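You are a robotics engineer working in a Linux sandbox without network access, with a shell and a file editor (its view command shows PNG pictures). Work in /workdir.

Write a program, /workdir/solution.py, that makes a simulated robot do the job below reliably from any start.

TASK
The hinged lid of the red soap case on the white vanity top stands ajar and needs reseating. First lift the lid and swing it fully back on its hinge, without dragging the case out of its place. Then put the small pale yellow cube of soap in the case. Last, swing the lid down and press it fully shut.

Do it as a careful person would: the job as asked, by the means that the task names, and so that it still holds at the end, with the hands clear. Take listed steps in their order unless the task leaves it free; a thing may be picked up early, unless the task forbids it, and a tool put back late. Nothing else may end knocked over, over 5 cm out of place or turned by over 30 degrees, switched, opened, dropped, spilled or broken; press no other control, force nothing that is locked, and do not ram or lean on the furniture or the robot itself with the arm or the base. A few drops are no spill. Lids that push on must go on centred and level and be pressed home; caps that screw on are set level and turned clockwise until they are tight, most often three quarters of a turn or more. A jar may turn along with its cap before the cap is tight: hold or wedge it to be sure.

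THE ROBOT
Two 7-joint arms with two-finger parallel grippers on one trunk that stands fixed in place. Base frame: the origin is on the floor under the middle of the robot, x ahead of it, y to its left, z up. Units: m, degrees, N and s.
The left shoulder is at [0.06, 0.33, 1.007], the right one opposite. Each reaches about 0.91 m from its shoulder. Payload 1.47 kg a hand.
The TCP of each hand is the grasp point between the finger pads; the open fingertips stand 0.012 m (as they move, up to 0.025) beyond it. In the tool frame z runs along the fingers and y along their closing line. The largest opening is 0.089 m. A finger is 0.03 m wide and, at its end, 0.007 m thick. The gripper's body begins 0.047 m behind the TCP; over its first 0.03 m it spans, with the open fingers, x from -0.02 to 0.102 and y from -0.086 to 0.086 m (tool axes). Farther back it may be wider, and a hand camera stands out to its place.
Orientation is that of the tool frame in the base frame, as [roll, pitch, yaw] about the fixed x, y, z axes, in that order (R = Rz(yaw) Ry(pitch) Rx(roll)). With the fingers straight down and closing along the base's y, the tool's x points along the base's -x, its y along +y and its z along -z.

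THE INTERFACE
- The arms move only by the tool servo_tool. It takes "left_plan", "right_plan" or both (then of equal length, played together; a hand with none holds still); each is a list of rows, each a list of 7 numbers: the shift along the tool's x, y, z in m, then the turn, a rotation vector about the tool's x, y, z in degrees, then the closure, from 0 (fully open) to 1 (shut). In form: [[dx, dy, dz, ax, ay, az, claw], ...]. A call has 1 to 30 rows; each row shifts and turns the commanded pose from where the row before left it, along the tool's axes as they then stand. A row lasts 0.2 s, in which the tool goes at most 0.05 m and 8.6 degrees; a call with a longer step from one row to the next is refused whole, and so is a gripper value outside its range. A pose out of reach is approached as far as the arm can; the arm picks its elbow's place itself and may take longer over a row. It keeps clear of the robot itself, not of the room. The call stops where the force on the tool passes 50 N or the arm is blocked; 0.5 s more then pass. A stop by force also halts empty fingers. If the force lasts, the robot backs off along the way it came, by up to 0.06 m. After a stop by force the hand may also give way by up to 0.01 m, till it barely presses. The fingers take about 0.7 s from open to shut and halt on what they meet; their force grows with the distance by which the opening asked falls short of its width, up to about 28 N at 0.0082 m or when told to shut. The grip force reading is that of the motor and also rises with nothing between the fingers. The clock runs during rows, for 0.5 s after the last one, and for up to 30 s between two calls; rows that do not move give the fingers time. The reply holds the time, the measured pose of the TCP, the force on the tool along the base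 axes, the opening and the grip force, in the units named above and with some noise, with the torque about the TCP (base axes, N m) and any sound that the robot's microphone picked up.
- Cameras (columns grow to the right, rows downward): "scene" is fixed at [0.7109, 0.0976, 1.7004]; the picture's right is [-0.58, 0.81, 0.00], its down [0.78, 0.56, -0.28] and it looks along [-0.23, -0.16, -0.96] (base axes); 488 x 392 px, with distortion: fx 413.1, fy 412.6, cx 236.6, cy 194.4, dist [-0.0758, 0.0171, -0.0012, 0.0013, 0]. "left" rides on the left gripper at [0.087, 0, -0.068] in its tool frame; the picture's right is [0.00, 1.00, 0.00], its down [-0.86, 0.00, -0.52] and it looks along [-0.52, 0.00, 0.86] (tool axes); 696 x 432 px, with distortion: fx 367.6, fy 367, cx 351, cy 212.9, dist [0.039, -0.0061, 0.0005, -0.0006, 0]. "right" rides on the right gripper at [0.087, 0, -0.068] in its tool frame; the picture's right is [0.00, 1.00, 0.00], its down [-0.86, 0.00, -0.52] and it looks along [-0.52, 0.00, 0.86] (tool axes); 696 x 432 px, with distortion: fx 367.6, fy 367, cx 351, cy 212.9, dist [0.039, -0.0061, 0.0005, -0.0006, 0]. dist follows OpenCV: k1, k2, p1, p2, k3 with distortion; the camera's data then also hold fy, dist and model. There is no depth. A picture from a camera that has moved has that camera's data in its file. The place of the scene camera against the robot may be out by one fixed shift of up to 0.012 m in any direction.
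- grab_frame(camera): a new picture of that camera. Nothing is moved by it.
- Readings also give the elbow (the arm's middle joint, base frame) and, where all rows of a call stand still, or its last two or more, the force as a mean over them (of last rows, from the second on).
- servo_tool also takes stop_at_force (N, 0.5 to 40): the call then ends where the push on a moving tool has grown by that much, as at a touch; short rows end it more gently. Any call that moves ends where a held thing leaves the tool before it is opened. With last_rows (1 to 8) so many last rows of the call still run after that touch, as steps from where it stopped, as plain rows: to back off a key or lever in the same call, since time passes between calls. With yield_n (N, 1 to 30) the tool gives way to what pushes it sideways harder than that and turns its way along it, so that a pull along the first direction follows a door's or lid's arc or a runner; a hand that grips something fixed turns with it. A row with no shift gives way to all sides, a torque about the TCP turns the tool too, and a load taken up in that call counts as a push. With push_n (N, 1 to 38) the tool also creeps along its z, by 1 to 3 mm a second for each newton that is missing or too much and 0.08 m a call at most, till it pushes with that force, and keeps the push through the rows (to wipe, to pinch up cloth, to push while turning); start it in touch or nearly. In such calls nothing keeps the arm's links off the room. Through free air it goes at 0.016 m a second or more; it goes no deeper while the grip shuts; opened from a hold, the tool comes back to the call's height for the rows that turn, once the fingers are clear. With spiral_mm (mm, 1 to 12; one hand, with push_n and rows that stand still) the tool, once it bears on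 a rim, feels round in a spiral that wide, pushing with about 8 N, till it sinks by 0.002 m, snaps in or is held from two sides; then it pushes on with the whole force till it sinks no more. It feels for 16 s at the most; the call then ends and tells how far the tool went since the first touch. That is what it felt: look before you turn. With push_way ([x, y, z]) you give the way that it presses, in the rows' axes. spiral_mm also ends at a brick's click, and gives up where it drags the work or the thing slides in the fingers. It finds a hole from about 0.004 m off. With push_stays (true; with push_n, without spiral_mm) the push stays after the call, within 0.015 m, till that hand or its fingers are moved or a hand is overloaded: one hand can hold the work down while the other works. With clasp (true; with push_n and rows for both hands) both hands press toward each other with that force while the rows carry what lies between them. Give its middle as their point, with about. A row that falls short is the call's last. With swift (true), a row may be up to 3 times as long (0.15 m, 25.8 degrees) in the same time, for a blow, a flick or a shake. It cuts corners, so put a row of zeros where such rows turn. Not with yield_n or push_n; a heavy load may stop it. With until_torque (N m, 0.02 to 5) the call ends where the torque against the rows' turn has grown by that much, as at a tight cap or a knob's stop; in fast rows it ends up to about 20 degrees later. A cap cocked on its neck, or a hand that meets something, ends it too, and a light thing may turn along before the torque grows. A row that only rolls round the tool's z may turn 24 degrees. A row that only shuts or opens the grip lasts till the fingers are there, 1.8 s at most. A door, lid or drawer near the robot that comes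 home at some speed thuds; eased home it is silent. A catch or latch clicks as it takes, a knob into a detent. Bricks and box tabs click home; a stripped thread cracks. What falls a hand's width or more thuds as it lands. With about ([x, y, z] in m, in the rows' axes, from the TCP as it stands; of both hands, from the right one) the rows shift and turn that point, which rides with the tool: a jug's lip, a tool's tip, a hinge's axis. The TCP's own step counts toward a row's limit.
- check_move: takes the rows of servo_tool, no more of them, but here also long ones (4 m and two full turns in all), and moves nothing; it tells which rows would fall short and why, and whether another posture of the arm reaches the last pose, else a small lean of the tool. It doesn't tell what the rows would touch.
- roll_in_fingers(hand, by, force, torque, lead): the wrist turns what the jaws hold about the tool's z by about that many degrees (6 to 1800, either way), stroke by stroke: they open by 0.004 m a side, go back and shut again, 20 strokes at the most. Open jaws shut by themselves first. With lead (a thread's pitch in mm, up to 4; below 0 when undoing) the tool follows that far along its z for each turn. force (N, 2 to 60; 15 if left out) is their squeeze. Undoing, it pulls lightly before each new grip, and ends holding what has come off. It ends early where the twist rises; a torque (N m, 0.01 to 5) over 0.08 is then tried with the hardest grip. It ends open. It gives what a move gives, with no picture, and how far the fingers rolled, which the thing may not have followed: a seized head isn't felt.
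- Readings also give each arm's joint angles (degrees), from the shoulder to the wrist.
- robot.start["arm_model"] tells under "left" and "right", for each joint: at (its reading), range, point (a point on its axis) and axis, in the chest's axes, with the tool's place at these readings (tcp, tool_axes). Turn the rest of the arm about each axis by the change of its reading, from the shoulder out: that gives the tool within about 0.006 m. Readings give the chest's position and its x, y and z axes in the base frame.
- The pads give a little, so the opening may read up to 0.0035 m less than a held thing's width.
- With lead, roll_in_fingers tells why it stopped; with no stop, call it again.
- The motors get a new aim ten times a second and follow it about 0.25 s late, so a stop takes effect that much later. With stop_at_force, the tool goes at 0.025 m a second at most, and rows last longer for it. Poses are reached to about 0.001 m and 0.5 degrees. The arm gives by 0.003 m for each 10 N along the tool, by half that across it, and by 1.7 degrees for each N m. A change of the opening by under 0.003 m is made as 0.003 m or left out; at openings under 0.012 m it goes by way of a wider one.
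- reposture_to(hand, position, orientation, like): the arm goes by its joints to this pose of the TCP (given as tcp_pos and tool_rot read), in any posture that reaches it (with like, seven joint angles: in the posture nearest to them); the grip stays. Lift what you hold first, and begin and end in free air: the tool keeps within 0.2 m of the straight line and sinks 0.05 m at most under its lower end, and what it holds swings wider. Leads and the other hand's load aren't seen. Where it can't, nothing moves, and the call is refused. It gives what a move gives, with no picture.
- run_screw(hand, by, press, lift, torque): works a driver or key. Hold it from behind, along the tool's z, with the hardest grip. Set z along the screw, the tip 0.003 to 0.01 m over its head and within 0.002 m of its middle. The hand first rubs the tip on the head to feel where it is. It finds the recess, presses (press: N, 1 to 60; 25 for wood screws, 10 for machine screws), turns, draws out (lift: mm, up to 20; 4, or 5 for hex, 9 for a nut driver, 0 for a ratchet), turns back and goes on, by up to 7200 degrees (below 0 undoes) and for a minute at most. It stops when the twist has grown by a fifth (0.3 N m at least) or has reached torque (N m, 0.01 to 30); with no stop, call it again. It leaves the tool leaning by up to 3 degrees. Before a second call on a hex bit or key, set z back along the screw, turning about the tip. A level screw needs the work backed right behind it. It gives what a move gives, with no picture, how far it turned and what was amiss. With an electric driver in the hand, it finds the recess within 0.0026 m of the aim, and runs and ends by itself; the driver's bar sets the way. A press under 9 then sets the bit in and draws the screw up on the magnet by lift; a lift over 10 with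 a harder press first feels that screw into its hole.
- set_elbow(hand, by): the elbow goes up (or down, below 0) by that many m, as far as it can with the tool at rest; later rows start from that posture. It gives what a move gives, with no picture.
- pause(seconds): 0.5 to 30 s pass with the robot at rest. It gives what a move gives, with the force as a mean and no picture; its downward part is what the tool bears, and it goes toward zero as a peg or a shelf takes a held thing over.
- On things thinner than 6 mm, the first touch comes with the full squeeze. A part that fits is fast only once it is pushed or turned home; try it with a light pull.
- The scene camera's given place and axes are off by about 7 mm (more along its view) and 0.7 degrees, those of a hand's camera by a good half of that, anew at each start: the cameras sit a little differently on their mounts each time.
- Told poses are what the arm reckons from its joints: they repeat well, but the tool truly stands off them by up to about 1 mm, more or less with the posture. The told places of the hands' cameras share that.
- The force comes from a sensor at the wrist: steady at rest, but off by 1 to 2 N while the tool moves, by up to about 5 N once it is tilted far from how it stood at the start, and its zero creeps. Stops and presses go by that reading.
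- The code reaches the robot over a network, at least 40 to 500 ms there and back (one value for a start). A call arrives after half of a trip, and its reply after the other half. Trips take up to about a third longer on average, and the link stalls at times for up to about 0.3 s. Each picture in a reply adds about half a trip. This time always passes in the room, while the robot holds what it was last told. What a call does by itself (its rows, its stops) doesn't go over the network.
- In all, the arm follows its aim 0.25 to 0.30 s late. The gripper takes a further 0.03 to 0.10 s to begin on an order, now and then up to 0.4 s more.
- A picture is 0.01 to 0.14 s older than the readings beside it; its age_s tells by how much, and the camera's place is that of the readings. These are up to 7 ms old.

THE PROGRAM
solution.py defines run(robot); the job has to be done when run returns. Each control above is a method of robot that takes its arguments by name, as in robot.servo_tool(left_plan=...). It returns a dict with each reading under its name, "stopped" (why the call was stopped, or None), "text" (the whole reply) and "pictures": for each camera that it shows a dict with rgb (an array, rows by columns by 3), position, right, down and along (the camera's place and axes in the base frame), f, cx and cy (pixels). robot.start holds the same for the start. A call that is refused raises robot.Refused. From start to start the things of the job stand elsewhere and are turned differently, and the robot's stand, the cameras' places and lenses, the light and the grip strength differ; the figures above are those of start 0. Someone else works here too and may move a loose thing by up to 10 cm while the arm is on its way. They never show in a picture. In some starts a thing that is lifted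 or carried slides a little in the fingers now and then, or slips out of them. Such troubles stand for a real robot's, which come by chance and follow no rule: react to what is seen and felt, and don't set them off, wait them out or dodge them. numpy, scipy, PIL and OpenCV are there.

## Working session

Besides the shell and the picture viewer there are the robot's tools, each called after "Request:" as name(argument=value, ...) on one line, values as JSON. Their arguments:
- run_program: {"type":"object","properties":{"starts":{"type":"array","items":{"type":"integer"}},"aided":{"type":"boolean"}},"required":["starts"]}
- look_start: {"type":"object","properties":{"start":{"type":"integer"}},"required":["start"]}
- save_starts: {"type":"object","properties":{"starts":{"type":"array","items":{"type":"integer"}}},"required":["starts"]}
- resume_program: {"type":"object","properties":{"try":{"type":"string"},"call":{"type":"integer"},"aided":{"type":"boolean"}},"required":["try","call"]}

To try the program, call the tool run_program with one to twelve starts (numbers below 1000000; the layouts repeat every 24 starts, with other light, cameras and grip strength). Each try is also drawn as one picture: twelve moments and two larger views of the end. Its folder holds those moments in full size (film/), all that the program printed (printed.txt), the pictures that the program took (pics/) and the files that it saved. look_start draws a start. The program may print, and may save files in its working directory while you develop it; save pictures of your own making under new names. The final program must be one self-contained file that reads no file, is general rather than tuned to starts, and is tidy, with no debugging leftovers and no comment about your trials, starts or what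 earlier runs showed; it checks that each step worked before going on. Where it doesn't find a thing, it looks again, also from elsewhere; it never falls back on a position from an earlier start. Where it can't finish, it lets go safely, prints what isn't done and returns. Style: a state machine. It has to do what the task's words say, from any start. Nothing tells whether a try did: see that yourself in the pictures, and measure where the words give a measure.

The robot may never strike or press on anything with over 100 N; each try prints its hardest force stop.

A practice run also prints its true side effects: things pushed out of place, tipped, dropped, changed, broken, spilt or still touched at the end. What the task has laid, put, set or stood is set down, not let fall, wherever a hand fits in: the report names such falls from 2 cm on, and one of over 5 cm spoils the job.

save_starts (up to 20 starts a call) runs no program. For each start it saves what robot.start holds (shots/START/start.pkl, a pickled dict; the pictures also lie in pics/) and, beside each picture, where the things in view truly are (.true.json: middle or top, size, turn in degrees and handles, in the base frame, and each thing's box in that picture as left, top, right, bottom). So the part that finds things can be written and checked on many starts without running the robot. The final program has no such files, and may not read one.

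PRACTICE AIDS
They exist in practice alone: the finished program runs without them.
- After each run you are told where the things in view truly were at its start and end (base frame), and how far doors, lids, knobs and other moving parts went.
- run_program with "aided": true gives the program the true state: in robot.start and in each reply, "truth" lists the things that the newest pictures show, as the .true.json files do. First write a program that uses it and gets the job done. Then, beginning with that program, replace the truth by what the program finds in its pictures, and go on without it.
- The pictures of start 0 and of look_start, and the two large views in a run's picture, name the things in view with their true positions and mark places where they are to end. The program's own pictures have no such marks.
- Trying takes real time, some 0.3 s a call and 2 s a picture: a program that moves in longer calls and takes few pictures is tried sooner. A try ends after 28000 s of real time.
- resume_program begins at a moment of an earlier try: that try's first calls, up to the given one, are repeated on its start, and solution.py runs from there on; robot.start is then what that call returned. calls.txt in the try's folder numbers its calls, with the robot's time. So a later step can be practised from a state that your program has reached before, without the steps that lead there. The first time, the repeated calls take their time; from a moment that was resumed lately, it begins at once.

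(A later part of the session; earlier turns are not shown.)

View /workdir/view/sheet.png

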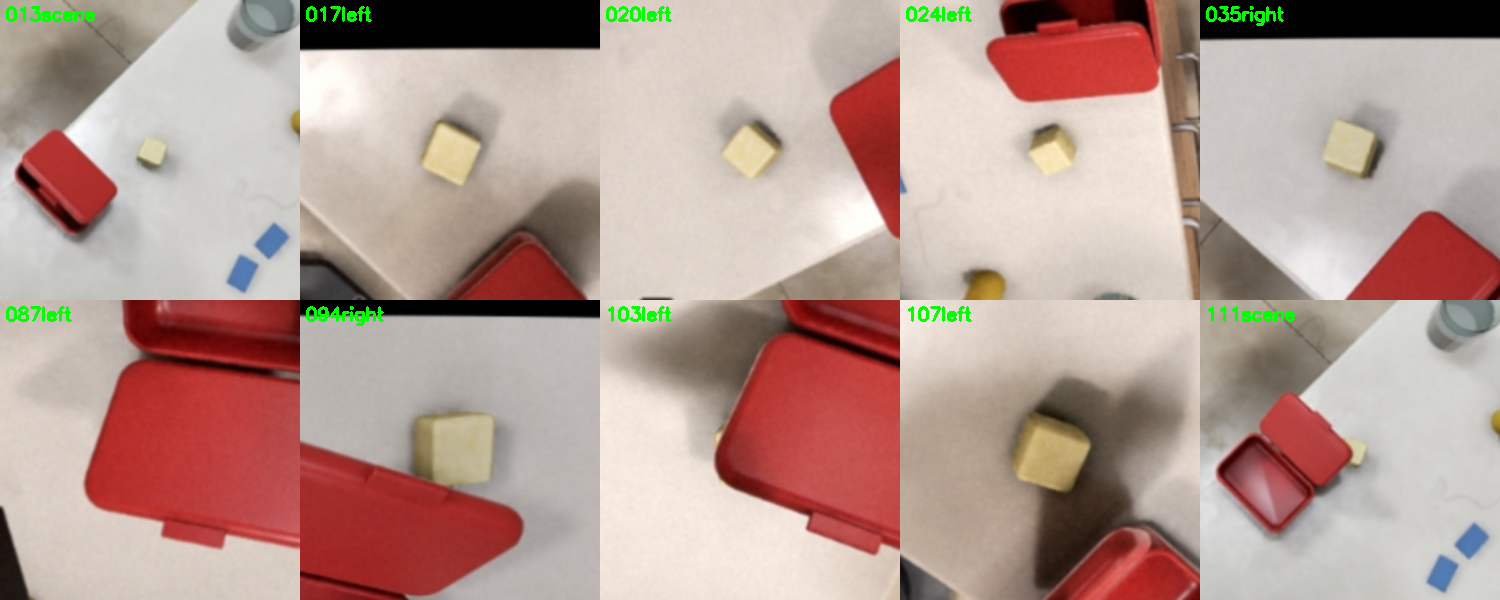

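```bash
cd /workdir && ls dev runs | head -100 && cat dev/p6_task.py
```

```text
dev:
colours.py
dbg.py
dbg2.py
dbg3.py
e1.py
e2.py
e3.py
e4.py
explib.py
geofit.py
handview.py
lib.py
mk.sh
mkworlds.py
p1_base.py
p2_things.py
p3_vision.py
p4_room.py
p5_plan.py
p6_task.py
relayout.py
t_aside.py
t_brk.py
t_case.py
t_col.py
t_cube.py
t_cubes.py
t_dbg.py
t_dbg2.py
t_front.py
t_log.py
t_map.py
t_near.py
t_ov.py
t_plan.py
t_rand.py
t_reg.py
t_rel.py
t_replay.py
t_route.py
t_shape.py
t_sheet.py
t_top.py
t_z.py
t_z2.py

runs:
003_start1
004_start1
005_start1
006_start1
007_start1
008_start1
009_start5
009_start6
010_start0
010_start1
010_start10
010_start11
010_start2
010_start3
010_start4
010_start5
010_start6
010_start7
010_start8
010_start9
011_start11
011_start12
011_start13
011_start14
011_start19
011_start20
011_start21
011_start22
011_start23
012_start1
013_start1
013_start19
014_start0
014_start14
014_start15
014_start2
014_start3
014_start4
014_start5
014_start6
015_start4
016_start4
017_start10
017_start16
017_start17
017_start2
017_start4
017_start7
017_start8
017_start9
018_start11
018_start12


# ------------------------------------------------------------------ moving

class Body:
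    """The robot's controls, in terms of poses and views."""

    def __init__(self, robot):
        self.robot = robot
        self.arms = [Arm(side, robot.start) for side in SIDES]
        self.mounts = {camera: np.zeros(6) for camera in MOUNT_PLAY}

    def look(self, camera):
        return View(camera, self.robot.grab_frame(camera=camera)["pictures"][camera], self.mounts[camera])

    def glance(self):
        """A view from each camera, as it stands."""
        return [self.look(camera) for camera in self.mounts]

    def servo(self, arm, rows, **options):
        reply = self.robot.servo_tool(**{arm.side + "_plan": [row for row, _ in rows]}, **options)
        for each in self.arms:
            each.read(reply)
        arm.aim = rows[-1][1]
        return reply

    def feel(self, arm, poses, step, guard=None):
        """Go through the poses, at most till the push grows by `guard`. Tells why it ended early, if it did."""
        rows, options = arm.rows(poses, step), {"stop_at_force": guard} if guard else {}
        for first in range(0, len(rows), 30):
            stopped = self.servo(arm, rows[first:first + 30], **options)["stopped"]
            if stopped or np.linalg.norm(arm.place - arm.aim[0]) > 0.015:
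                arm.resync()
                return stopped or "it fell short"
        return None

    def move(self, arm, poses, step):
        """Go through poses in free air."""
        stopped = self.feel(arm, poses, step)
        if stopped:
            raise Setback(f"the {arm.side} hand did not get through: {stopped}")

    def arrive(self, arm, poses, step):
        """Go through poses in free air, come to rest at the last, and note what the force reads there."""
        self.move(arm, poses + poses[-1:] * 2, step)
        arm.resync()
        arm.idle_force = arm.force

    def ease_off(self, arm, pose):
        """Go to a pose in free air from a touch, which may have bent the arm."""
        for _ in range(4):
            self.feel(arm, [pose] * 3, GENTLE)
            arm.resync()
            if np.linalg.norm(arm.place - pose[0]) < 0.002:
                break

    def set_grip(self, arm, opening):
        arm.grip = opening
        self.servo(arm, arm.rows([arm.aim] * 3, GENTLE))

    def push(self, arm, direction, force, **options):
        """Push in a direction with a force. Tells whether something clicked."""
        way, reading = (direction @ arm.aim[1]).tolist(), float(np.clip(force - arm.idle_force @ direction, 1, 38))
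        for _ in range(2):
            reply = self.servo(arm, arm.rows([arm.aim] * 12, GENTLE), push_n=reading, push_way=way, **options)
            arm.resync()
            clicked = "click" in reply["text"]
            if clicked or -arm.force @ direction > reading - 0.3 * force:
                return clicked
        raise Setback(f"the {arm.side} hand finds nothing to press on")

    def reaches(self, arm, poses):
        """Whether the robot's own check lets the arm go through the poses."""
        some = [poses[k] for k in np.unique(np.rint(np.linspace(0, len(poses) - 1, 30)).astype(int))]
        rows = [row for row, _ in arm.rows(some, np.inf, np.inf)]
        return "fall short" not in self.robot.check_move(**{arm.side + "_plan": rows})["text"]

    def unwind(self, arm):
        """Go to the arm's resting pose by its joints, with all of them far from their limits."""
        place, frame = arm.rest()
        angles = Rotation.from_matrix(frame).as_euler("xyz", degrees=True)
        try:
            arm.read(self.robot.reposture_to(hand=arm.side, position=place.tolist(), orientation=angles.tolist(),
                                             like=EASY_POSTURE))
        except self.robot.Refused:
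            if np.linalg.norm(arm.place - place) > 0.03:
                raise
        arm.resync()


# ------------------------------------------------------------------ the job

class State(Enum):
    STAND_BACK = "standing back"
    SURVEY = "finding the case"
    TAKE_STOCK = "checking the case"
    OPEN_LID = "swinging the lid back"
    FIND_SOAP = "finding the soap"
    PICK_SOAP = "taking the soap"
    SET_ASIDE = "setting the soap down out of the lid's way"
    PUT_SOAP = "putting the soap in the case"
    LOWER_LID = "swinging the lid down"
    PRESS_LID = "pressing the lid shut"
    DONE = "done"
    GIVE_UP = "giving up"


class Job:
    """The state machine. Each state's handler returns the next state, or meets a setback.

    The usual way is STAND_BACK, SURVEY, OPEN_LID, FIND_SOAP, PICK_SOAP, PUT_SOAP, LOWER_LID, PRESS_LID and DONE, with
    TAKE_STOCK after each step that changes the case. A setback leads to STAND_BACK, and too many lead to GIVE_UP.
    """

    def __init__(self, robot):
        self.body = Body(robot)
        self.arms = self.body.arms
        self.troubles = (Setback, robot.Refused, ValueError, cv2.error)
        self.top = self.arms[0].shoulder[2] - 0.15  # a height to keep above, till that of the vanity is measured
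        self.clutter = Clutter(self.top)
        self.case = self.cube = self.pick = None
        self.views = []  # what the latest round of looking gave
        self.outlines = []  # those of the survey, while the case has not been touched since
        self.trails = {}  # for each hand that is at work, the poses by which it came in
        self.failed = []  # actions that met a setback
        self.opened = self.soap_in_the_way = self.soap_inside = self.clicked = False
        self.visits, self.setbacks = Counter(), Counter()

    def run(self):
        looking = {State.STAND_BACK: self.stand_back, State.SURVEY: self.survey, State.TAKE_STOCK: self.take_stock}
        working = {State.OPEN_LID: self.open_lid, State.FIND_SOAP: self.find_soap, State.PICK_SOAP: self.pick_soap,
                   State.SET_ASIDE: self.set_aside, State.PUT_SOAP: self.put_soap, State.LOWER_LID: self.lower_lid,
                   State.PRESS_LID: self.press_lid}
        ending = {State.DONE: self.done, State.GIVE_UP: self.give_up}
        handlers, state = looking | working, State.STAND_BACK
        while state not in ending:
            self.visits[state] += 1
            try:
                state = handlers[state]()
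            except self.troubles as trouble:
                print(f"Setback in {state.value}: {trouble}")
                self.setbacks[state] += 1
                state = State.STAND_BACK if self.setbacks[state] < MOST_SETBACKS else State.GIVE_UP
            if state in working and self.visits[state] >= MOST_VISITS:
                state = State.GIVE_UP
        ending[state]()

    # The states

    def stand_back(self):
        """Take the hands out, set down what they hold and bring them to rest."""
        self.back_out()
        for arm in self.arms:
            if arm.loaded and self.setbacks[State.STAND_BACK]:
                self.let_down(arm)
            elif arm.loaded:
                self.set_aside()
            self.retire(arm)
        return State.SURVEY

    def survey(self):
        """Find the case afresh, from several sides, and map what stands round it."""
        self.case, self.clutter = None, Clutter(self.top)
        self.views = self.body.glance()
        if self.setbacks[State.SURVEY] or not case_sightings(self.views):
            self.views += self.sweep()
        seen = case_sightings(self.views)
        if not seen:
            raise Setback("the case is not to be seen")
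        middle = crossing(seen[0])
        self.clutter = Clutter(middle[2] - CASE_HEIGHT)
        self.views += self.tour(self.arms, middle, SURVEY_VIEWS)
        found = locate_case(self.views)
        if not found:
            raise Setback("nothing red has the shape of the case")
        self.adopt(found)
        self.outlines = outlines_on(self.case, self.views)
        self.clutter = Clutter(self.top)
        self.map_clutter(self.views, [self.case])
        self.soap_in_the_way = any(self.lid_would_hinder(cube) for cube in locate_cubes(self.views, self.top)[:1])
        return self.next_step()

    def take_stock(self):
        """Look at the case from two sides, to see what the last step has done."""
        self.views = self.tour(self.arms, self.case.middle, CHECK_VIEWS) + self.body.glance()
        self.outlines = []
        found = fit(self.case, outlines_on(self.case, self.views), CASE_DRIFT)
        if found.explained < 0.65 or found.thing.shift_from(self.case) > 0.012:
            raise Setback("the case or its lid is not where it should be")
        self.case = found.thing
        return self.next_step()

    def open_lid(self):
        self.swing_lid(LID_STOP)
        return State.TAKE_STOCK

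    def find_soap(self):
        """Take a close look at what could be the cube, searching all the top if nothing has shown."""
        if self.setbacks[State.FIND_SOAP] or not locate_cubes(self.views, self.top, 0.0):
            self.views += self.sweep()
        for guess in locate_cubes(self.views, self.top, 0.0)[:3]:
            nearer = min(self.arms, key=lambda arm: np.linalg.norm(guess.middle - arm.shoulder))
            views = self.tour([nearer], guess.middle, SOAP_VIEWS) + [self.body.look("scene")]
            cubes = locate_cubes(views, self.top)
            if cubes:
                self.cube = cubes[0]
                self.map_clutter(views + self.views[:2], [self.case, self.cube])
                return State.PICK_SOAP
        raise Setback("nothing pale yellow has the shape of the cube")

    def pick_soap(self):
        """Go in on the cube, looking twice whether it is still there; grip it and lift it."""
        pick, _ = self.choose(self.planner.pick_and_put(self.cube, self.soap_in_the_way))
        self.pick, arm = pick, pick.arm
        self.hover(pick)
        for places in (pick.places[2:4], pick.places[4:]):
            if not shows_cube(self.body.look(arm.side), self.cube):
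                raise Setback("the cube is no longer where it was")
            self.follow(pick, places)
        self.body.set_grip(arm, HOLD_OPENING)
        if not arm.loaded:
            self.body.set_grip(arm, pick.opening)
            raise Setback("the fingers closed on nothing")
        del self.trails[arm]
        self.body.move(arm, pick.poses(pick.places[:1:-1] + LIFT * UP), GENTLE)
        return State.SET_ASIDE if self.soap_in_the_way else State.PUT_SOAP

    def set_aside(self):
        put = self.choose_one(self.planner.puts_aside(self.pick, self.cube))
        self.travel(put.arm, (put.places[0], put.frame))
        self.set_down(put)
        return State.SURVEY

    def put_soap(self):
        put = self.choose_one(self.planner.puts_inside(self.pick, self.cube))
        self.travel(put.arm, (put.places[0], put.frame))
        self.set_down(self.confirm_case(put))
        return State.TAKE_STOCK

    def lower_lid(self):
        self.clicked = False
        self.swing_lid(LID_LOWERED)
        return State.TAKE_STOCK

    def press_lid(self):
        """Ease the lid down onto its catch, and press harder by steps till that clicks."""
        press = self.choose_one(self.planner.presses())
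        self.hover(press)
        press, arm = self.confirm_case(press), press.arm
        self.follow(press, press.places[2:], guard=10.0)
        self.case = self.case.with_lid(0.0)
        self.trails[arm] = press.poses([press.places[-1] + 0.05 * UP])
        self.clicked |= any(self.body.push(arm, -UP, force) for force in PRESS_FORCES)
        self.trails[arm].append((arm.place + 0.02 * UP, arm.frame))
        self.back_out()
        return State.TAKE_STOCK

    def done(self):
        print("Done: the lid was swung back, the soap is in the case and the lid is shut.")

    def give_up(self):
        """Let go and clear the hands as far as that can be done, and tell what is left."""
        for _ in range(2):
            try:
                self.stand_back()
                break
            except self.troubles as trouble:
                print(f"Setback in clearing the hands: {trouble}")
                self.setbacks[State.STAND_BACK] += 1
        steps = ((State.OPEN_LID, self.opened), (State.PUT_SOAP, self.soap_inside), (State.PRESS_LID, False))
        print("Not done: " + ", ".join(state.value for state, finished in steps if not finished) + ".")

    # Deciding

    @property
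    def planner(self):
        return Planner(self.arms, self.case, self.clutter)

    def next_step(self):
        """The state that follows from what the latest views show."""
        lid = self.case.lid
        self.opened |= lid >= LID_OPEN
        if lid > 100:
            self.soap_inside = shows_soap_inside(self.views, self.case)
        if not self.soap_inside and not self.soap_in_the_way:
            return State.FIND_SOAP if lid >= LID_OPEN else State.OPEN_LID
        if lid > LID_LOWERED + 10:
            return State.LOWER_LID
        if not self.soap_inside:
            return State.FIND_SOAP
        return State.DONE if lid < (LID_CLICKED if self.clicked else LID_SHUT) else State.PRESS_LID

    def lid_would_hinder(self, cube):
        """Whether the cube is so hard to take with the lid swung back that it had better be moved first."""
        clutter, costs = copy(self.clutter), []
        clutter.settle([self.case, cube])
        for lid, aside in ((LID_STOP, False), (min(self.case.lid, LID_LOWERED), True)):
            pairs = Planner(self.arms, self.case.with_lid(lid), clutter).pick_and_put(cube, aside)
            costs.append(min([cost for cost, _ in pairs], default=np.inf))
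        return costs[0] > costs[1] + (4.0 if self.opened else 1.2)

    def choose(self, options):
        """Of costs and their actions, the cheapest that the arms can do. Being like a failed action adds to a cost."""
        options = ranked((cost + sum(a.is_like(b) for a, b in product(actions, self.failed)), actions)
                         for cost, actions in options)
        refused = []
        for actions in options:
            if len(refused) < 15 and not any(a.is_like(b) for a, b in product(actions, refused)):
                unfit = next((action for action in actions if not self.can_do(action)), None)
                if unfit is None:
                    return actions
                refused.append(unfit)
        raise Setback("there is no room for the hands, or they do not reach")

    def choose_one(self, actions):
        return self.choose([(action.cost, [action]) for action in actions])[0]

    @contextmanager
    def blaming(self, action):
        """Note the action as a failed one if what follows meets a setback."""
        try:
            yield
        except Setback:
            self.failed.append(action)
            raise

    def can_do(self, action):
        poses = action.poses(action.places)
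        return self.route(action.arm, poses[0], poses[1:]) is not None

    def route(self, arm, goal, onward=()):
        """A clear route to a pose that the arm can follow, and go on from through further poses; or None."""
        routes = self.planner.routes(arm, arm.aim, goal)
        return next((poses for poses in routes[:12:3] if self.body.reaches(arm, [*poses, *onward])), None)

    # Looking

    def tour(self, arms, target, stations):
        """Views of the target from each station, a tilt and a roll, as low down as is known to be safe."""
        views = []
        for arm in arms:
            arm.grip = FULL_OPENING
            for tilt, roll in stations:
                poses = [arm.viewpoint(target, tilt, roll, self.clutter.top + height) for height in (0.14, 0.20, 0.26)]
                roomy = [pose for pose, room in zip(poses, self.planner.clearance(arm, poses)) if room > 0.03]
                route = next(filter(None, (self.route(arm, pose) for pose in roomy or poses[-1:])), None)
                if route:
                    self.body.arrive(arm, route, BRISK)
                    views.append(self.body.look(arm.side))
            self.retire(arm)
        return views

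    def sweep(self):
        """Views of all of the work space."""
        ahead = np.mean(WORK_SPACE, 0)[0]
        spots = [(arm, np.array([ahead, side * arm.shoulder[1], self.top])) for arm in self.arms for side in (1.2, 0.3)]
        return [view for arm, spot in spots for view in self.tour([arm], spot, SOAP_VIEWS)]

    def map_clutter(self, views, things):
        for view in views:
            if view.camera in SIDES:
                self.clutter.add(view, things)
        self.clutter.settle(things)

    def adopt(self, found):
        """Take over a fit of the case, with what it has learnt of the cameras' mounts."""
        for camera, change in found.mount_changes.items():
            self.body.mounts[camera] += change
        self.case, self.top = found.thing, found.thing.foot[2]

    def confirm_case(self, action):
        """Check from where the hands are that the case has stayed put. Returns the action, fitted to what is seen."""
        before, outlines = self.case, outlines_on(self.case, self.body.glance())
        found = fit(before, outlines, CASE_DRIFT)
        shift = found.thing.shift_from(before)
        if found.explained < 0.35 or shift > 0.010:
            raise Setback("the case is no longer where it was")
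        if shift > 0.005 and found.explained > 0.55:
            self.case = found.thing.with_lid(before.lid)
        elif self.outlines:
            self.adopt(fit(before, self.outlines + outlines, CASE_LEEWAY, True))
        self.outlines = []
        return action.moved(before, self.case)

    # Going in and out

    def travel(self, arm, goal):
        poses = self.route(arm, goal)
        if not poses:
            raise Setback(f"there is no clear route for the {arm.side} hand")
        self.body.arrive(arm, poses, BRISK / 2 if arm.loaded else BRISK)

    def hover(self, action):
        """Bring the hand to where it looks at the work, before it goes in."""
        arm, (first, second) = action.arm, action.poses(action.places[:2])
        arm.grip = action.opening
        with self.blaming(action):
            self.travel(arm, first)
            self.trails[arm] = [first]
            self.body.arrive(arm, [second], GENTLE)
        self.trails[arm].append(second)

    def follow(self, action, places, guard=5.0):
        """Go on through places of an action, and note them as the way back."""
        arm, poses = action.arm, action.poses(places)
        stopped = self.body.feel(arm, poses, GENTLE, guard)
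        reached = np.linalg.norm(places - arm.place, axis=1).argmin() if stopped else len(poses)
        self.trails[arm] += poses[:reached]
        if stopped:
            self.failed.append(action)
            raise Setback(f"the {arm.side} hand did not get through: {stopped}")

    def back_out(self):
        """Take the hands out by the ways that they came in, the last one first."""
        while self.trails:
            arm, trail = self.trails.popitem()
            self.body.ease_off(arm, trail[-1])
            self.body.arrive(arm, trail[::-1], GENTLE)
            if not arm.loaded:
                self.retire(arm)

    def retire(self, arm):
        """Bring an arm to rest: by a clear route or else upward, and the last of the way by its joints."""
        place, frame = arm.aim
        upward = [(arm.within_reach(np.r_[place[:2], arm.rest()[0][2]], frame), frame)]
        self.body.feel(arm, self.route(arm, arm.rest()) or upward, BRISK)
        self.body.unwind(arm)

    # Handling

    def pin_down(self, hold):
        """Press on the rim of the case and keep pressing. Returns the hold as it was made."""
        self.hover(hold)
        hold, arm = self.confirm_case(hold), hold.arm
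        self.follow(hold, hold.places[2:4])
        with self.blaming(hold):
            self.body.push(arm, unit(hold.places[4] - hold.places[3]), HOLD_FORCE, push_stays=True)
            self.trails[arm].append((arm.place + LANDING * UP, arm.frame))
            if np.linalg.norm(arm.place - hold.places[4]) > 0.012:
                raise Setback("the holding hand is not on the rim")
        return hold

    def swing_lid(self, goal):
        """One hand pins the case down; the other's way is settled once that is there, and it pushes the lid round."""
        hold, _ = self.choose(self.planner.hold_and_swing(np.linspace(self.case.lid, goal, 11)))
        hold = self.pin_down(hold)
        with self.blaming(hold):
            pairs = self.planner.with_swings([hold], np.linspace(self.case.lid, goal, 11))
            (swing,) = self.choose([(cost, [swing]) for cost, (_, swing) in pairs])
        self.hover(swing)
        swing = self.confirm_case(swing)
        inward, along, outward = swing.places[2:4], swing.places[4:-4], swing.places[-4:]
        self.follow(swing, inward)
        self.follow(swing, along[:-1], guard=12.0)
        if goal == LID_STOP:
            self.feel_for_stop(swing, along[-1])
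        else:
            self.follow(swing, along[-1:], guard=12.0)
        self.case = self.case.with_lid(goal)
        self.trails[swing.arm] = swing.poses(outward[::-1])
        self.back_out()

    def feel_for_stop(self, swing, end):
        """Push the lid on till it meets its stop, and a little harder if that comes before the place it should."""
        onward = self.case.lid_axes(LID_STOP)[:, 2]
        for guard, places in ((5.0, [end, end + 0.010 * onward]), (8.0, [end + 0.010 * onward])):
            self.body.feel(swing.arm, swing.poses(places), CREEP, guard)
            if (swing.arm.place - end) @ onward > 0:
                break

    def set_down(self, put):
        """Lower the cube till it is borne, let go of it and back out."""
        arm = put.arm
        self.trails[arm] = put.poses(put.places[:1])
        self.follow(put, put.places[1:2], guard=4.0)
        self.body.feel(arm, put.poses(put.places[2:3]), GENTLE, 4.0)
        self.body.feel(arm, put.poses(put.places[3:] - 0.010 * UP), CREEP, 3.0)
        self.body.set_grip(arm, RELEASE_OPENING)
        self.back_out()

    def let_down(self, arm):
        """Where no place is to be found for the cube: lower it onto what is under it, and let go once it is borne."""
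        place, frame = arm.aim
        self.trails[arm] = [(place, frame)]
        if self.body.feel(arm, [(np.r_[place[:2], self.top], frame)], 2 * CREEP, 3.0):
            self.body.set_grip(arm, RELEASE_OPENING)
        self.back_out()


def run(robot):
    Job(robot).run()
```

```bash
cd /workdir && cat dev/p3_vision.py
```

```text
# ------------------------------------------------------------------ seeing

class View:
    """A picture freed of distortion. `mount` is the shift and turn by which its camera sits off."""

    def __init__(self, camera, picture, mount):
        self.camera, self.mount = camera, mount
        self.position = np.array(picture["position"], float)
        self.axes = np.array([picture[name] for name in ("right", "down", "along")], float)
        self.focal = np.array([picture["f"], picture.get("fy", picture["f"])], float)
        self.centre = np.array([picture["cx"], picture["cy"]], float)
        lens = np.r_[np.c_[np.diag(self.focal), self.centre], [UP]]
        rgb = cv2.undistort(np.asarray(picture["rgb"], np.float32), lens, np.array(picture.get("dist", np.zeros(5))))
        self.rgb = cv2.GaussianBlur(rgb, (0, 0), 0.6)
        self.white = self._white()
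        self.greyness = (self.rgb / self.white).min(2) / ((self.rgb / self.white).max(2) + 0.15)

    def _white(self):
        """The colour of the vanity top: that of the brighter and greyer pixels."""
        pixels = self.rgb[::4, ::4].reshape(-1, 3) + 1
        pixels = pixels[pixels.min(1) >= np.percentile(pixels.min(1), 60)]
        tint = pixels[:, 2] / pixels[:, 1]
        return np.median(pixels[tint >= np.percentile(tint, 30)], 0)

    def depth(self, points):
        return (points - self.position) @ self.axes[2]

    def project(self, points, nudge=0.0):
        """The pixels at which points show, were the camera's mount nudged so."""
        mount = self.mount + nudge
        local = (points - self.position) @ self.axes.T - mount[:3]
        local = local + np.cross(local, mount[3:])
        return self.centre + self.focal * local[..., :2] / np.maximum(local[..., 2:], 1e-3)

    def ray(self, pixel):
        """The origin and the direction of a pixel's line of sight."""
        local = np.r_[(pixel - self.centre) / self.focal, 1.0]
        return self.position + self.mount[:3] @ self.axes, unit((local - np.cross(local, self.mount[3:])) @ self.axes)

    def sample(self, layer, points):
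        """What a layer of the picture holds where the points show; 0 outside the picture."""
        column, row = np.moveaxis(np.rint(self.project(points)).astype(int), -1, 0)
        inside = (column >= 0) & (column < layer.shape[1]) & (row >= 0) & (row < layer.shape[0])
        return np.where(inside, layer[row * inside, column * inside], 0)

    def bare_top(self, top):
        """The pixels that show wide, even stretches of white, such as the vanity top at its height."""
        light = np.log(cv2.GaussianBlur(self.rgb / self.white, (0, 0), 1.3) + 0.08)
        tint = np.abs(light - light.mean(2, keepdims=True)).max(2)
        ridges = np.abs(cv2.Laplacian(light, cv2.CV_32F, ksize=3).mean(2))
        slopes = np.hypot(*np.gradient(light.mean(2)))
        even = (tint < 0.075) & (light.mean(2) > -0.9) & (slopes < 0.02) & (ridges < 0.012 + 4 * np.median(ridges))
        disc = cv2.getStructuringElement(cv2.MORPH_ELLIPSE, (9, 9))
        labels = cv2.connectedComponents(cv2.erode(even.astype(np.uint8), disc), connectivity=4)[1]
        rows, columns = np.indices(even.shape)
        fall = -(np.dstack([columns, rows]) - self.centre) / self.focal @ self.axes[:2, 2] - self.axes[2, 2]
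        ground = ((self.position[2] - top) / self.focal[0]) ** 2 / np.maximum(fall, 0.3) ** 3
        wide = np.bincount(labels.ravel(), ground.ravel()) > 0.004
        return cv2.dilate((wide[labels] & (labels > 0)).astype(np.uint8), disc) > 0

    def silhouette(self, thing):
        mask = np.zeros(self.rgb.shape[:2], np.uint8)
        for part in thing.parts():
            if self.depth(part).min() > 0.02:
                cv2.fillConvexPoly(mask, cv2.convexHull(np.rint(self.project(part)).astype(np.int32)), 1)
        return mask > 0


class Patch:
    """A patch of a thing's colour in one view."""

    def __init__(self, view, contour, shade):
        self.view, self.contour, self.shade = view, contour[:, 0].astype(float), shade
        moments = cv2.moments(contour)
        self.origin, self.sight = view.ray(np.array([moments["m10"], moments["m01"]]) / moments["m00"])
        self.spread = np.sqrt(moments["m00"]) / view.focal[0] * (self.sight @ view.axes[2]) ** 1.5

    @classmethod
    def all_in(cls, views, kind):
        patches = []
        for view in views:
            mask, shade = kind.paint(view)
            mask = cv2.morphologyEx(mask.astype(np.uint8), cv2.MORPH_CLOSE, np.ones((3, 3)))
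            mask = cv2.morphologyEx(mask, cv2.MORPH_OPEN, np.ones((3, 3)))
            contours = cv2.findContours(mask, cv2.RETR_EXTERNAL, cv2.CHAIN_APPROX_NONE)[0]
            patches += [cls(view, contour, shade) for contour in contours if cv2.contourArea(contour) > 50]
        return patches

    def could_be(self, kind, point):
        """Whether it lies where, and is as large as, such a thing at that point would show."""
        reach = (point - self.origin) @ self.sight
        off = np.linalg.norm(self.origin + reach * self.sight - point)
        return off < 0.4 * kind.SEEN_WIDTH + 0.015 * reach and 0.6 < self.spread * reach / kind.SEEN_WIDTH < 1.45

    def at_height(self, height):
        """Where its line of sight comes down to a height."""
        return self.origin + self.sight * (height - self.origin[2]) / min(self.sight[2], -0.05)

    def lies_on(self, thing):
        covered = ndimage.maximum_filter(self.view.silhouette(thing), 21)
        return covered[tuple(self.contour.astype(int).T[::-1])].mean() > 0.5

    def outline(self):
        """Where it borders on the vanity top, to a fraction of a pixel."""
        smooth = ndimage.gaussian_filter1d(self.contour, 2, axis=0, mode="wrap")
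        outward = unit(np.roll(smooth, -1, 0) - np.roll(smooth, 1, 0))[:, ::-1] * [-1, 1]
        steps = np.arange(-3.5, 4.6, 0.5)
        across = smooth[:, None] + outward[:, None] * steps[:, None]
        shade = ndimage.map_coordinates(self.shade, [across[..., 1], across[..., 0]], order=1)
        rise = np.gradient(shade, axis=1)
        rise = np.maximum(rise - 0.5 * rise.max(1, keepdims=True), 0) + 1e-9
        points = smooth + outward * (rise @ steps / rise.sum(1) + 0.6)[:, None]
        beyond = ndimage.map_coordinates(self.view.greyness, [across[:, -1, 1], across[:, -1, 0]], order=1)
        points = points[(shade[:, -2:].mean(1) - shade[:, :2].mean(1) > 1) & (beyond > 0.55)]
        return points[::1 + len(points) // 150]


def crossing(patches):
    """The point nearest to the patches' lines of sight."""
    across = [np.eye(3) - np.outer(patch.sight, patch.sight) for patch in patches]
    return np.linalg.solve(sum(across) + 1e-9 * np.eye(3), sum(a @ p.origin for a, p in zip(across, patches)))


def showing(patches, kind, point):
    """Of each view, the largest patch that could be such a thing at that point."""
    fitting = sorted((p for p in patches if p.could_be(kind, point)), key=lambda p: p.spread)
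    return list({patch.view: patch for patch in fitting}.values())


class Fit(namedtuple("Fit", "thing explained mount_changes")):
    """A thing as it fits best, the share of the outlines that it explains, and what that took of the mounts."""


def misfit(pixels, sizes, points):
    """For outline points: their distance from the projected parts, and the edge that is nearest."""
    found, first = [], 0
    for size in sizes:
        start = first + cv2.convexHull(pixels[first:first + size].astype(np.float32), returnPoints=False)[:, 0]
        end, first = np.roll(start, -1), first + size
        normals = unit(pixels[end] - pixels[start])[:, ::-1] * [1, -1]
        distances = points @ normals.T - np.sum(pixels[start] * normals, 1)
        edge = distances.argmax(1)
        found.append(np.c_[distances.max(1), start[edge], end[edge], normals[edge]])
    found = np.array(found)
    found = found[found[..., 0].argmin(0), np.arange(len(points))]
    start, end = found[:, 1].astype(int), found[:, 2].astype(int)
    edge = pixels[end] - pixels[start]
    share = np.clip(np.sum((points - pixels[start]) * edge, 1) / (np.sum(edge * edge, 1) + 1e-9), 0, 1)
    return found[:, 0], start, end, share, found[:, 3:]


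def fit(guess, outlines, leeway, calibrate=False, rounds=10):
    """Move a thing, within its leeway, till its silhouettes lie on the outlines, each a view and its points.

    With `calibrate` the cameras' mounts may give too.
    """
    kind, count = type(guess), len(guess.pose)
    mounts = {view.camera: view.mount for view, _ in outlines if calibrate}
    slots = {camera: slice(count + 6 * k, count + 6 * k + 6) for k, camera in enumerate(mounts)}
    stiffness = np.concatenate([leeway] + [np.repeat(MOUNT_PLAY[camera], 3) for camera in mounts]) ** -2.0
    spent = np.concatenate([np.zeros(count), *mounts.values()])
    change, step = np.zeros(len(spent)), 1e-5
    for tolerance in np.geomspace(8.0, 1.0, rounds):
        pose = guess.pose + change[:count]
        parts = kind(pose).parts()
        corners, sizes = np.vstack(parts), [len(part) for part in parts]
        moved = np.array([np.vstack(kind(pose + nudge).parts()) for nudge in step * np.eye(count)])
        normal, pull, misses = np.diag(stiffness), -stiffness * (spent + change), []
        for view, points in outlines:
            nudge = change[slots[view.camera]] if calibrate else 0.0
            pixels = view.project(corners, nudge)
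            miss, start, end, share, normals = misfit(pixels, sizes, points)
            rates = np.zeros((len(change), *pixels.shape))
            rates[:count] = view.project(moved, nudge) - pixels
            if calibrate:
                rates[slots[view.camera]] = [view.project(corners, nudge + d) - pixels for d in step * np.eye(6)]
            slope = np.sum((rates[:, start] + share[:, None] * (rates[:, end] - rates[:, start])) * normals, -1) / step
            weight = 8 / len(points) / (1 + (miss / tolerance) ** 2)
            normal += (slope * weight) @ slope.T
            pull += (slope * weight) @ miss
            misses.append(miss)
        change += np.linalg.solve(normal, pull)
    explained = np.mean(np.exp(-(np.concatenate(misses) / 2.0) ** 2)) if misses else 0.0
    return Fit(kind(guess.pose + change[:count]), explained, {camera: change[slot] for camera, slot in slots.items()})


def outlines_of(patches):
    """Pairs of a view and the points of an outline, for the patches that have enough of one."""
    traced = [(patch.view, patch.outline()) for patch in patches]
    return [(view, points) for view, points in traced if len(points) >= 15]


def sightings(patches, kind, points):
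    """Groups of patches that could be one such thing at one of the points, the largest group first."""
    groups = []
    for group in sorted((showing(patches, kind, point) for point in points), key=len, reverse=True):
        if len(group) >= 2 and not any(set(group) & set(other) for other in groups):
            groups.append(group)
    return groups


def case_sightings(views):
    """Groups of red patches from three views or more that could be the case."""
    patches = Patch.all_in(views, Case)
    points = [crossing(pair) for pair in combinations(patches, 2) if pair[0].sight @ pair[1].sight < 0.98]
    points = [point for point in points if box_distance(point, *WORK_SPACE) < 0]
    return [group for group in sightings(patches, Case, points) if len(group) >= 3]


def locate_case(views):
    """The fit of the case and of the cameras' mounts to the views, or None if they do not show it."""
    for group in case_sightings(views)[:3]:
        outlines, middle = outlines_of(group), crossing(group)
        if len(outlines) < 3:
            continue
        guesses = [Case([*(middle - Case([0, 0, 0, heading, lid]).middle), heading, lid])
                   for heading, lid in product(range(0, 360, 45), (5, 35, 80, 125))]
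        rough = max((fit(guess, outlines, CASE_LEEWAY, True, 6) for guess in guesses), key=lambda f: f.explained)
        found = fit(rough.thing, outlines, CASE_LEEWAY, True, 12)
        if found.explained > 0.65:
            return found
    return None


def locate_cubes(views, top, least_explained=0.5):
    """What could be the cube on a top at that height, the likeliest first."""
    patches, found = Patch.all_in(views, Cube), []
    for group in sightings(patches, Cube, [patch.at_height(top + CUBE_HEIGHT / 2) for patch in patches]):
        outlines = outlines_of(group)
        middle = np.mean([patch.at_height(top + CUBE_HEIGHT / 2) for patch in group], 0)
        if len(outlines) >= 2 and box_distance(middle, *WORK_SPACE) < 0:
            fits = [fit(Cube([*middle[:2], top, heading]), outlines, CUBE_LEEWAY) for heading in (0, 30, 60)]
            best = max(fits, key=lambda f: f.explained)
            if best.explained >= least_explained:
                found.append((-len(outlines) * best.explained, best.thing))
    return ranked(found)


def outlines_on(thing, views):
    """The outlines in views that should show a thing about where it was."""
    return outlines_of([patch for patch in Patch.all_in(views, type(thing)) if patch.lies_on(thing)])


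def shows_cube(view, cube):
    """Whether the view has the cube's colour all over the core of where it should be."""
    core = cube.world(np.transpose(grid(*[np.linspace(-0.007, 0.007, 3)] * 3)) + CUBE_HEIGHT / 2 * UP)
    return view.sample(Cube.paint(view)[0], core).mean() > 0.8


def shows_soap_inside(views, case):
    """Whether two views or more show something like the cube lying on the floor of the case."""
    patches = Patch.all_in(views, Cube)
    points = [patch.at_height(case.foot[2] + CASE_FLOOR + 0.7 * CUBE_HEIGHT) for patch in patches]
    inside = [point for point in points if case.beyond_rim(case.local(point)) < -0.01]
    return any(crossing(group)[2] < case.foot[2] + CASE_HEIGHT + 0.005 for group in sightings(patches, Cube, inside))
```

```bash
cd /workdir && cat dev/p1_base.py | sed -n 1,140p; cat dev/lib.py; ls runs | tail -30
```

```text
"""Swing the lid of the red soap case fully back, put the cube of soap in the case, and press the lid shut.

A state machine, Job, takes the steps in their order and looks after each of them whether it has worked. The case and
the cube are found by fitting their shapes to their outlines in pictures from several sides; all else on the vanity is
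kept as a map of the room that it takes up. The case stands loose, so one hand pins it down by its rim while the other
pushes the lid round. After a setback the hands back out the way they came, and everything is looked for anew.

Units are m, degrees and N. Places are in the base frame unless said otherwise, and a pose is a place and a frame.
"""

from collections import Counter, namedtuple
from contextlib import contextmanager
from copy import copy
from enum import Enum
from itertools import combinations, product

import cv2
import numpy as np
from scipy import ndimage
from scipy.spatial.distance import cdist
from scipy.spatial.transform import Rotation

UP = np.array([0.0, 0.0, 1.0])
SIDES = ("left", "right")

# The arms.
WRIST_BACK, WRIST_OFFSET = 0.247, 0.076  # the wrist lies so far behind the TCP and beside the tool's axis
ARM_FOLDED, ARM_STRETCH = 0.24, 0.632  # the least and the most from shoulder to wrist
ROLL_LIMIT = 145.0  # how far the hand's camera may turn from pointing away from the shoulder
FOREARM_RADIUS = 0.07
EASY_POSTURE = [0, -45, 0, 135, 0, 45, 0]

# The hands and the cameras.
FULL_OPENING, FINGER_HALF_WIDTH, TIP_THICKNESS, TIP_TAPER = 0.089, 0.0155, 0.006, 0.3
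FINGER_BALLS = 48  # so many of the balls that cover a hand cover its fingertips
CAMERA_PLACE, CAMERA_AIM = np.array([0.087, 0.0, -0.068]), np.array([-0.52, 0.0, 0.854])
MOUNT_PLAY = {"left": (0.003, 0.006), "right": (0.003, 0.006), "scene": (0.010, 0.012)}  # in m and radians

# The case and the soap.
CASE_HALF_DEPTH, CASE_HALF_LENGTH, CASE_HEIGHT = 0.034, 0.050, 0.032
CASE_CORNER, CASE_WALL, CASE_FLOOR = 0.012, 0.003, 0.004
LID_LENGTH, LID_THICKNESS, LID_STOP = 0.068, 0.010, 130.0
CUBE_WIDTH, CUBE_HEIGHT = 0.027, 0.024

# Looking: where things may stand, how far a fit may move each part of a pose, and the tilts and rolls to look from.
WORK_SPACE = ((0.3, -0.7, 0.6), (1.0, 0.7, 1.1))
CASE_LEEWAY = (0.05, 0.05, 0.05, 60, 40)
CASE_DRIFT = (0.01, 0.01, 0.0003, 10, 30)
CUBE_LEEWAY = (0.02, 0.02, 0.0005, 45)
SURVEY_VIEWS = ((10, -75), (25, 0), (10, 75))
CHECK_VIEWS = ((15, 65),)
SOAP_VIEWS = ((15, 60), (15, -60))

# Handling.
BRISK, GENTLE, CREEP = 0.04, 0.012, 0.001  # the length of a row in the open, near things, and feeling for a touch
HOVER = 0.07  # a hand takes its last look from so far back
LANDING = 0.007  # the holding hand starts to feel for the rim from so far above it
LIFT = 0.008  # the cube is lifted by so much before it is drawn away
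CLUTTER_SLACK = 0.010  # the map draws things too large; where there is no other way, a hand may cut into it so far
GRIP_OPENINGS, HOLD_OPENING, RELEASE_OPENING = (0.047, 0.038), 0.014, 0.034
HOLD_FORCE, HOLD_LEAN = 12.0, 10.0  # the push on the rim leans inward, so that it cannot tip the case
PRESS_FORCES = (10.0, 17.0, 26.0, 38.0)

# Judging: the angles that count as fully back, as ready to be pressed, and as shut without and with a click.
LID_OPEN, LID_LOWERED, LID_SHUT, LID_CLICKED = 127.0, 38.0, 1.5, 2.5
MOST_SETBACKS, MOST_VISITS = 5, 8


class Setback(Exception):
    """A step did not work, and may be tried again after a new look."""


# ------------------------------------------------------------------ geometry

def unit(v):
    return v / np.maximum(np.linalg.norm(v, axis=-1, keepdims=True), 1e-9)


def wrap(degrees):
    return (degrees + 180.0) % 360.0 - 180.0


def turn(axes, degrees):
    return Rotation.from_euler(axes, degrees, degrees=True).as_matrix()


def tool_frame(heading, tilt, roll=0.0):
    """Fingers leaning from straight down toward a heading; at roll 0 the camera rides on top."""
    return turn("ZYZ", np.stack(np.broadcast_arrays(heading, 180.0 - tilt, 180.0 + roll), -1))


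def grid(*axes):
    """Every combination of the values, as one flat array for each axis."""
    return [values.ravel() for values in np.meshgrid(*axes, indexing="ij")]


def ranked(options):
    """Of pairs of a cost and an option, the options from the cheapest on."""
    return [option for _, option in sorted(options, key=lambda pair: pair[0])]


def line(a, b, step):
    """Evenly spaced points from a (left out) to b."""
    count = max(1, int(np.ceil(np.linalg.norm(b - a) / step)))
    return a + np.outer(np.arange(1, count + 1) / count, b - a)


def box_corners(low, high):
    return np.array(list(product(*zip(low, high))))


def box_distance(points, low, high):
    """Distance from a box, below 0 inside it."""
    beyond = np.maximum(np.subtract(low, points), np.subtract(points, high))
    return np.linalg.norm(np.maximum(beyond, 0), axis=-1) + np.minimum(beyond.max(-1), 0)


# ------------------------------------------------------------------ the arms

def tip_depth(opening):
    """How far the fingertips stand beyond the TCP; they swing on links."""
    return np.sqrt(0.055 ** 2 - (opening / 2 - 0.009) ** 2) - 0.030


def hand_balls(opening):
    """Balls (x, y, z, radius) that cover a hand, in its tool frame: fingertips, knuckles, body, camera and flange."""
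    tip, pad, balls = tip_depth(opening), opening / 2, []
    for y, z, radius in ((0.003, 0.003, 0.003), (0.003, 0.014, 0.003), (0.009, 0.0145, 0.003),
                         (0.006, 0.024, 0.006), (0.006, 0.032, 0.006), (0.007, 0.041, 0.007)):
        reach = FINGER_HALF_WIDTH - radius
        for x in np.linspace(-reach, reach, 5 if radius < 0.005 else 3):
            balls += [(x, s * (pad + y), tip - z, radius) for s in (-1, 1)]
    for s in (-1, 1):
        balls += [(0, s * (pad + y), tip - z, 0.013) for y, z in ((0.012, 0.052), (0.026, 0.064), (0.040, 0.071))]
        balls += [(x, s * 0.045, -0.056, 0.010) for x in (-0.016, 0.016)]
    for z, y, radius in ((-0.072, 0.028, 0.029), (-0.100, 0.024, 0.034), (-0.130, 0.016, 0.039)):
        balls += [(0, s * y, z, radius) for s in (-1, 0, 1)]
    balls += [(0.094, 0, -0.084, 0.022), (0.070, 0, -0.103, 0.010), (0.053, 0, -0.115, 0.010),
              (-0.043, 0, -0.102, 0.027), (0, 0, -0.168, 0.050), (0, 0, -0.210, 0.048), (0, 0, -0.250, 0.048)]
    return np.array(balls)
import glob,pickle,time,os
_parts=sorted(glob.glob('/workdir/dev/p[0-9]_*.py'))
exec(compile(''.join(open(p).read() for p in _parts),'sol','exec'))
def surveys():
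    out={}
    for p in sorted(glob.glob('/workdir/runs/01[01]_start*/survey.pkl')):
        out[int(p.split('start')[1].split('/')[0])]=p
    return dict(sorted(out.items()))
def load(p):
    d=pickle.load(open(p,'rb'))
    mounts={c:np.zeros(6) for c in ('left','right','scene')}
    views=[View(k,v,mounts[k]) for k,v in d['pics']]
    T=d['truth']; c=T['soap case']; q=T['soap cube']
    return d,views,mounts,Case([*c['centre'][:2],0.82,c['yaw']-90,29.8]),Cube([*q['centre'][:2],0.82,q['yaw']])
def world(s,cubeviews=True):
    d,views,mounts,tc,tq=load(surveys()[s])
    O=outlines_of(showing(Patch.all_in(views[3:],Case),Case,tc.middle))
    r=fit(tc,O,[.05,.05,.05,60,40],True,12)
    for c,ch in r.mount_changes.items(): mounts[c]+=ch
    case=r.thing; cube=Cube([*tq.foot[:2],case.foot[2],tq.heading])
    C=Clutter(case.foot[2])
    for v in views[4:]: C.add(v,[case,cube] if cubeviews else [case])
    C.settle([case,cube] if cubeviews else [case])
    return d,views,case,cube,C
def heightmap(C,things,Z=3):
    h=((C.room==0)*np.arange(1,C.room.shape[2]+1)).max(2)*C.CELL
    im=cv2.applyColorMap(np.clip(h/0.2*255,0,255).astype(np.uint8),cv2.COLORMAP_TURBO); im[h==0]=255
    im=cv2.resize(im,None,fx=Z,fy=Z,interpolation=cv2.INTER_NEAREST)
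    for t in things:
        for p in t.parts():
            cv2.polylines(im,[cv2.convexHull((((p-C.origin)/C.CELL+.5)[:,1::-1]*Z).astype(np.int32))],True,(0,0,255),1)
    return im
def pics(run):
    import json
    out=[]
    for f in sorted(glob.glob('/workdir/runs/%s/pics/*.png'%run)):
        j=json.load(open(f[:-4]+'.json')); j['rgb']=cv2.imread(f)[...,::-1].copy()
        out.append((os.path.basename(f)[:-4].split('_')[-1],j,os.path.basename(f)[:-4]))
    return out
def sheet(ims,names,cols=3,size=(520,324)):
    ims=[cv2.putText(cv2.resize(np.ascontiguousarray(np.asarray(im)[...,::-1]).astype(np.uint8),size),str(n),(5,20),0,0.6,(0,255,0),2) for im,n in zip(ims,names)]
    while len(ims)%cols: ims.append(ims[0]*0)
    cv2.imwrite('/workdir/view/sheet.png',np.vstack([np.hstack(ims[k:k+cols]) for k in range(0,len(ims),cols)]))
023_start10
023_start2
023_start4
023_start8
024_start4
025_start2
026_start2
027_start2
028_start2
029_start2
030_start10
031_start13
031_start3
031_start4
031_start52
032_start13
033_start13
034_start3
035_start100
035_start101
035_start102
035_start103
035_start104
035_start105
035_start106
035_start107
035_start96
035_start97
035_start98
035_start99
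```

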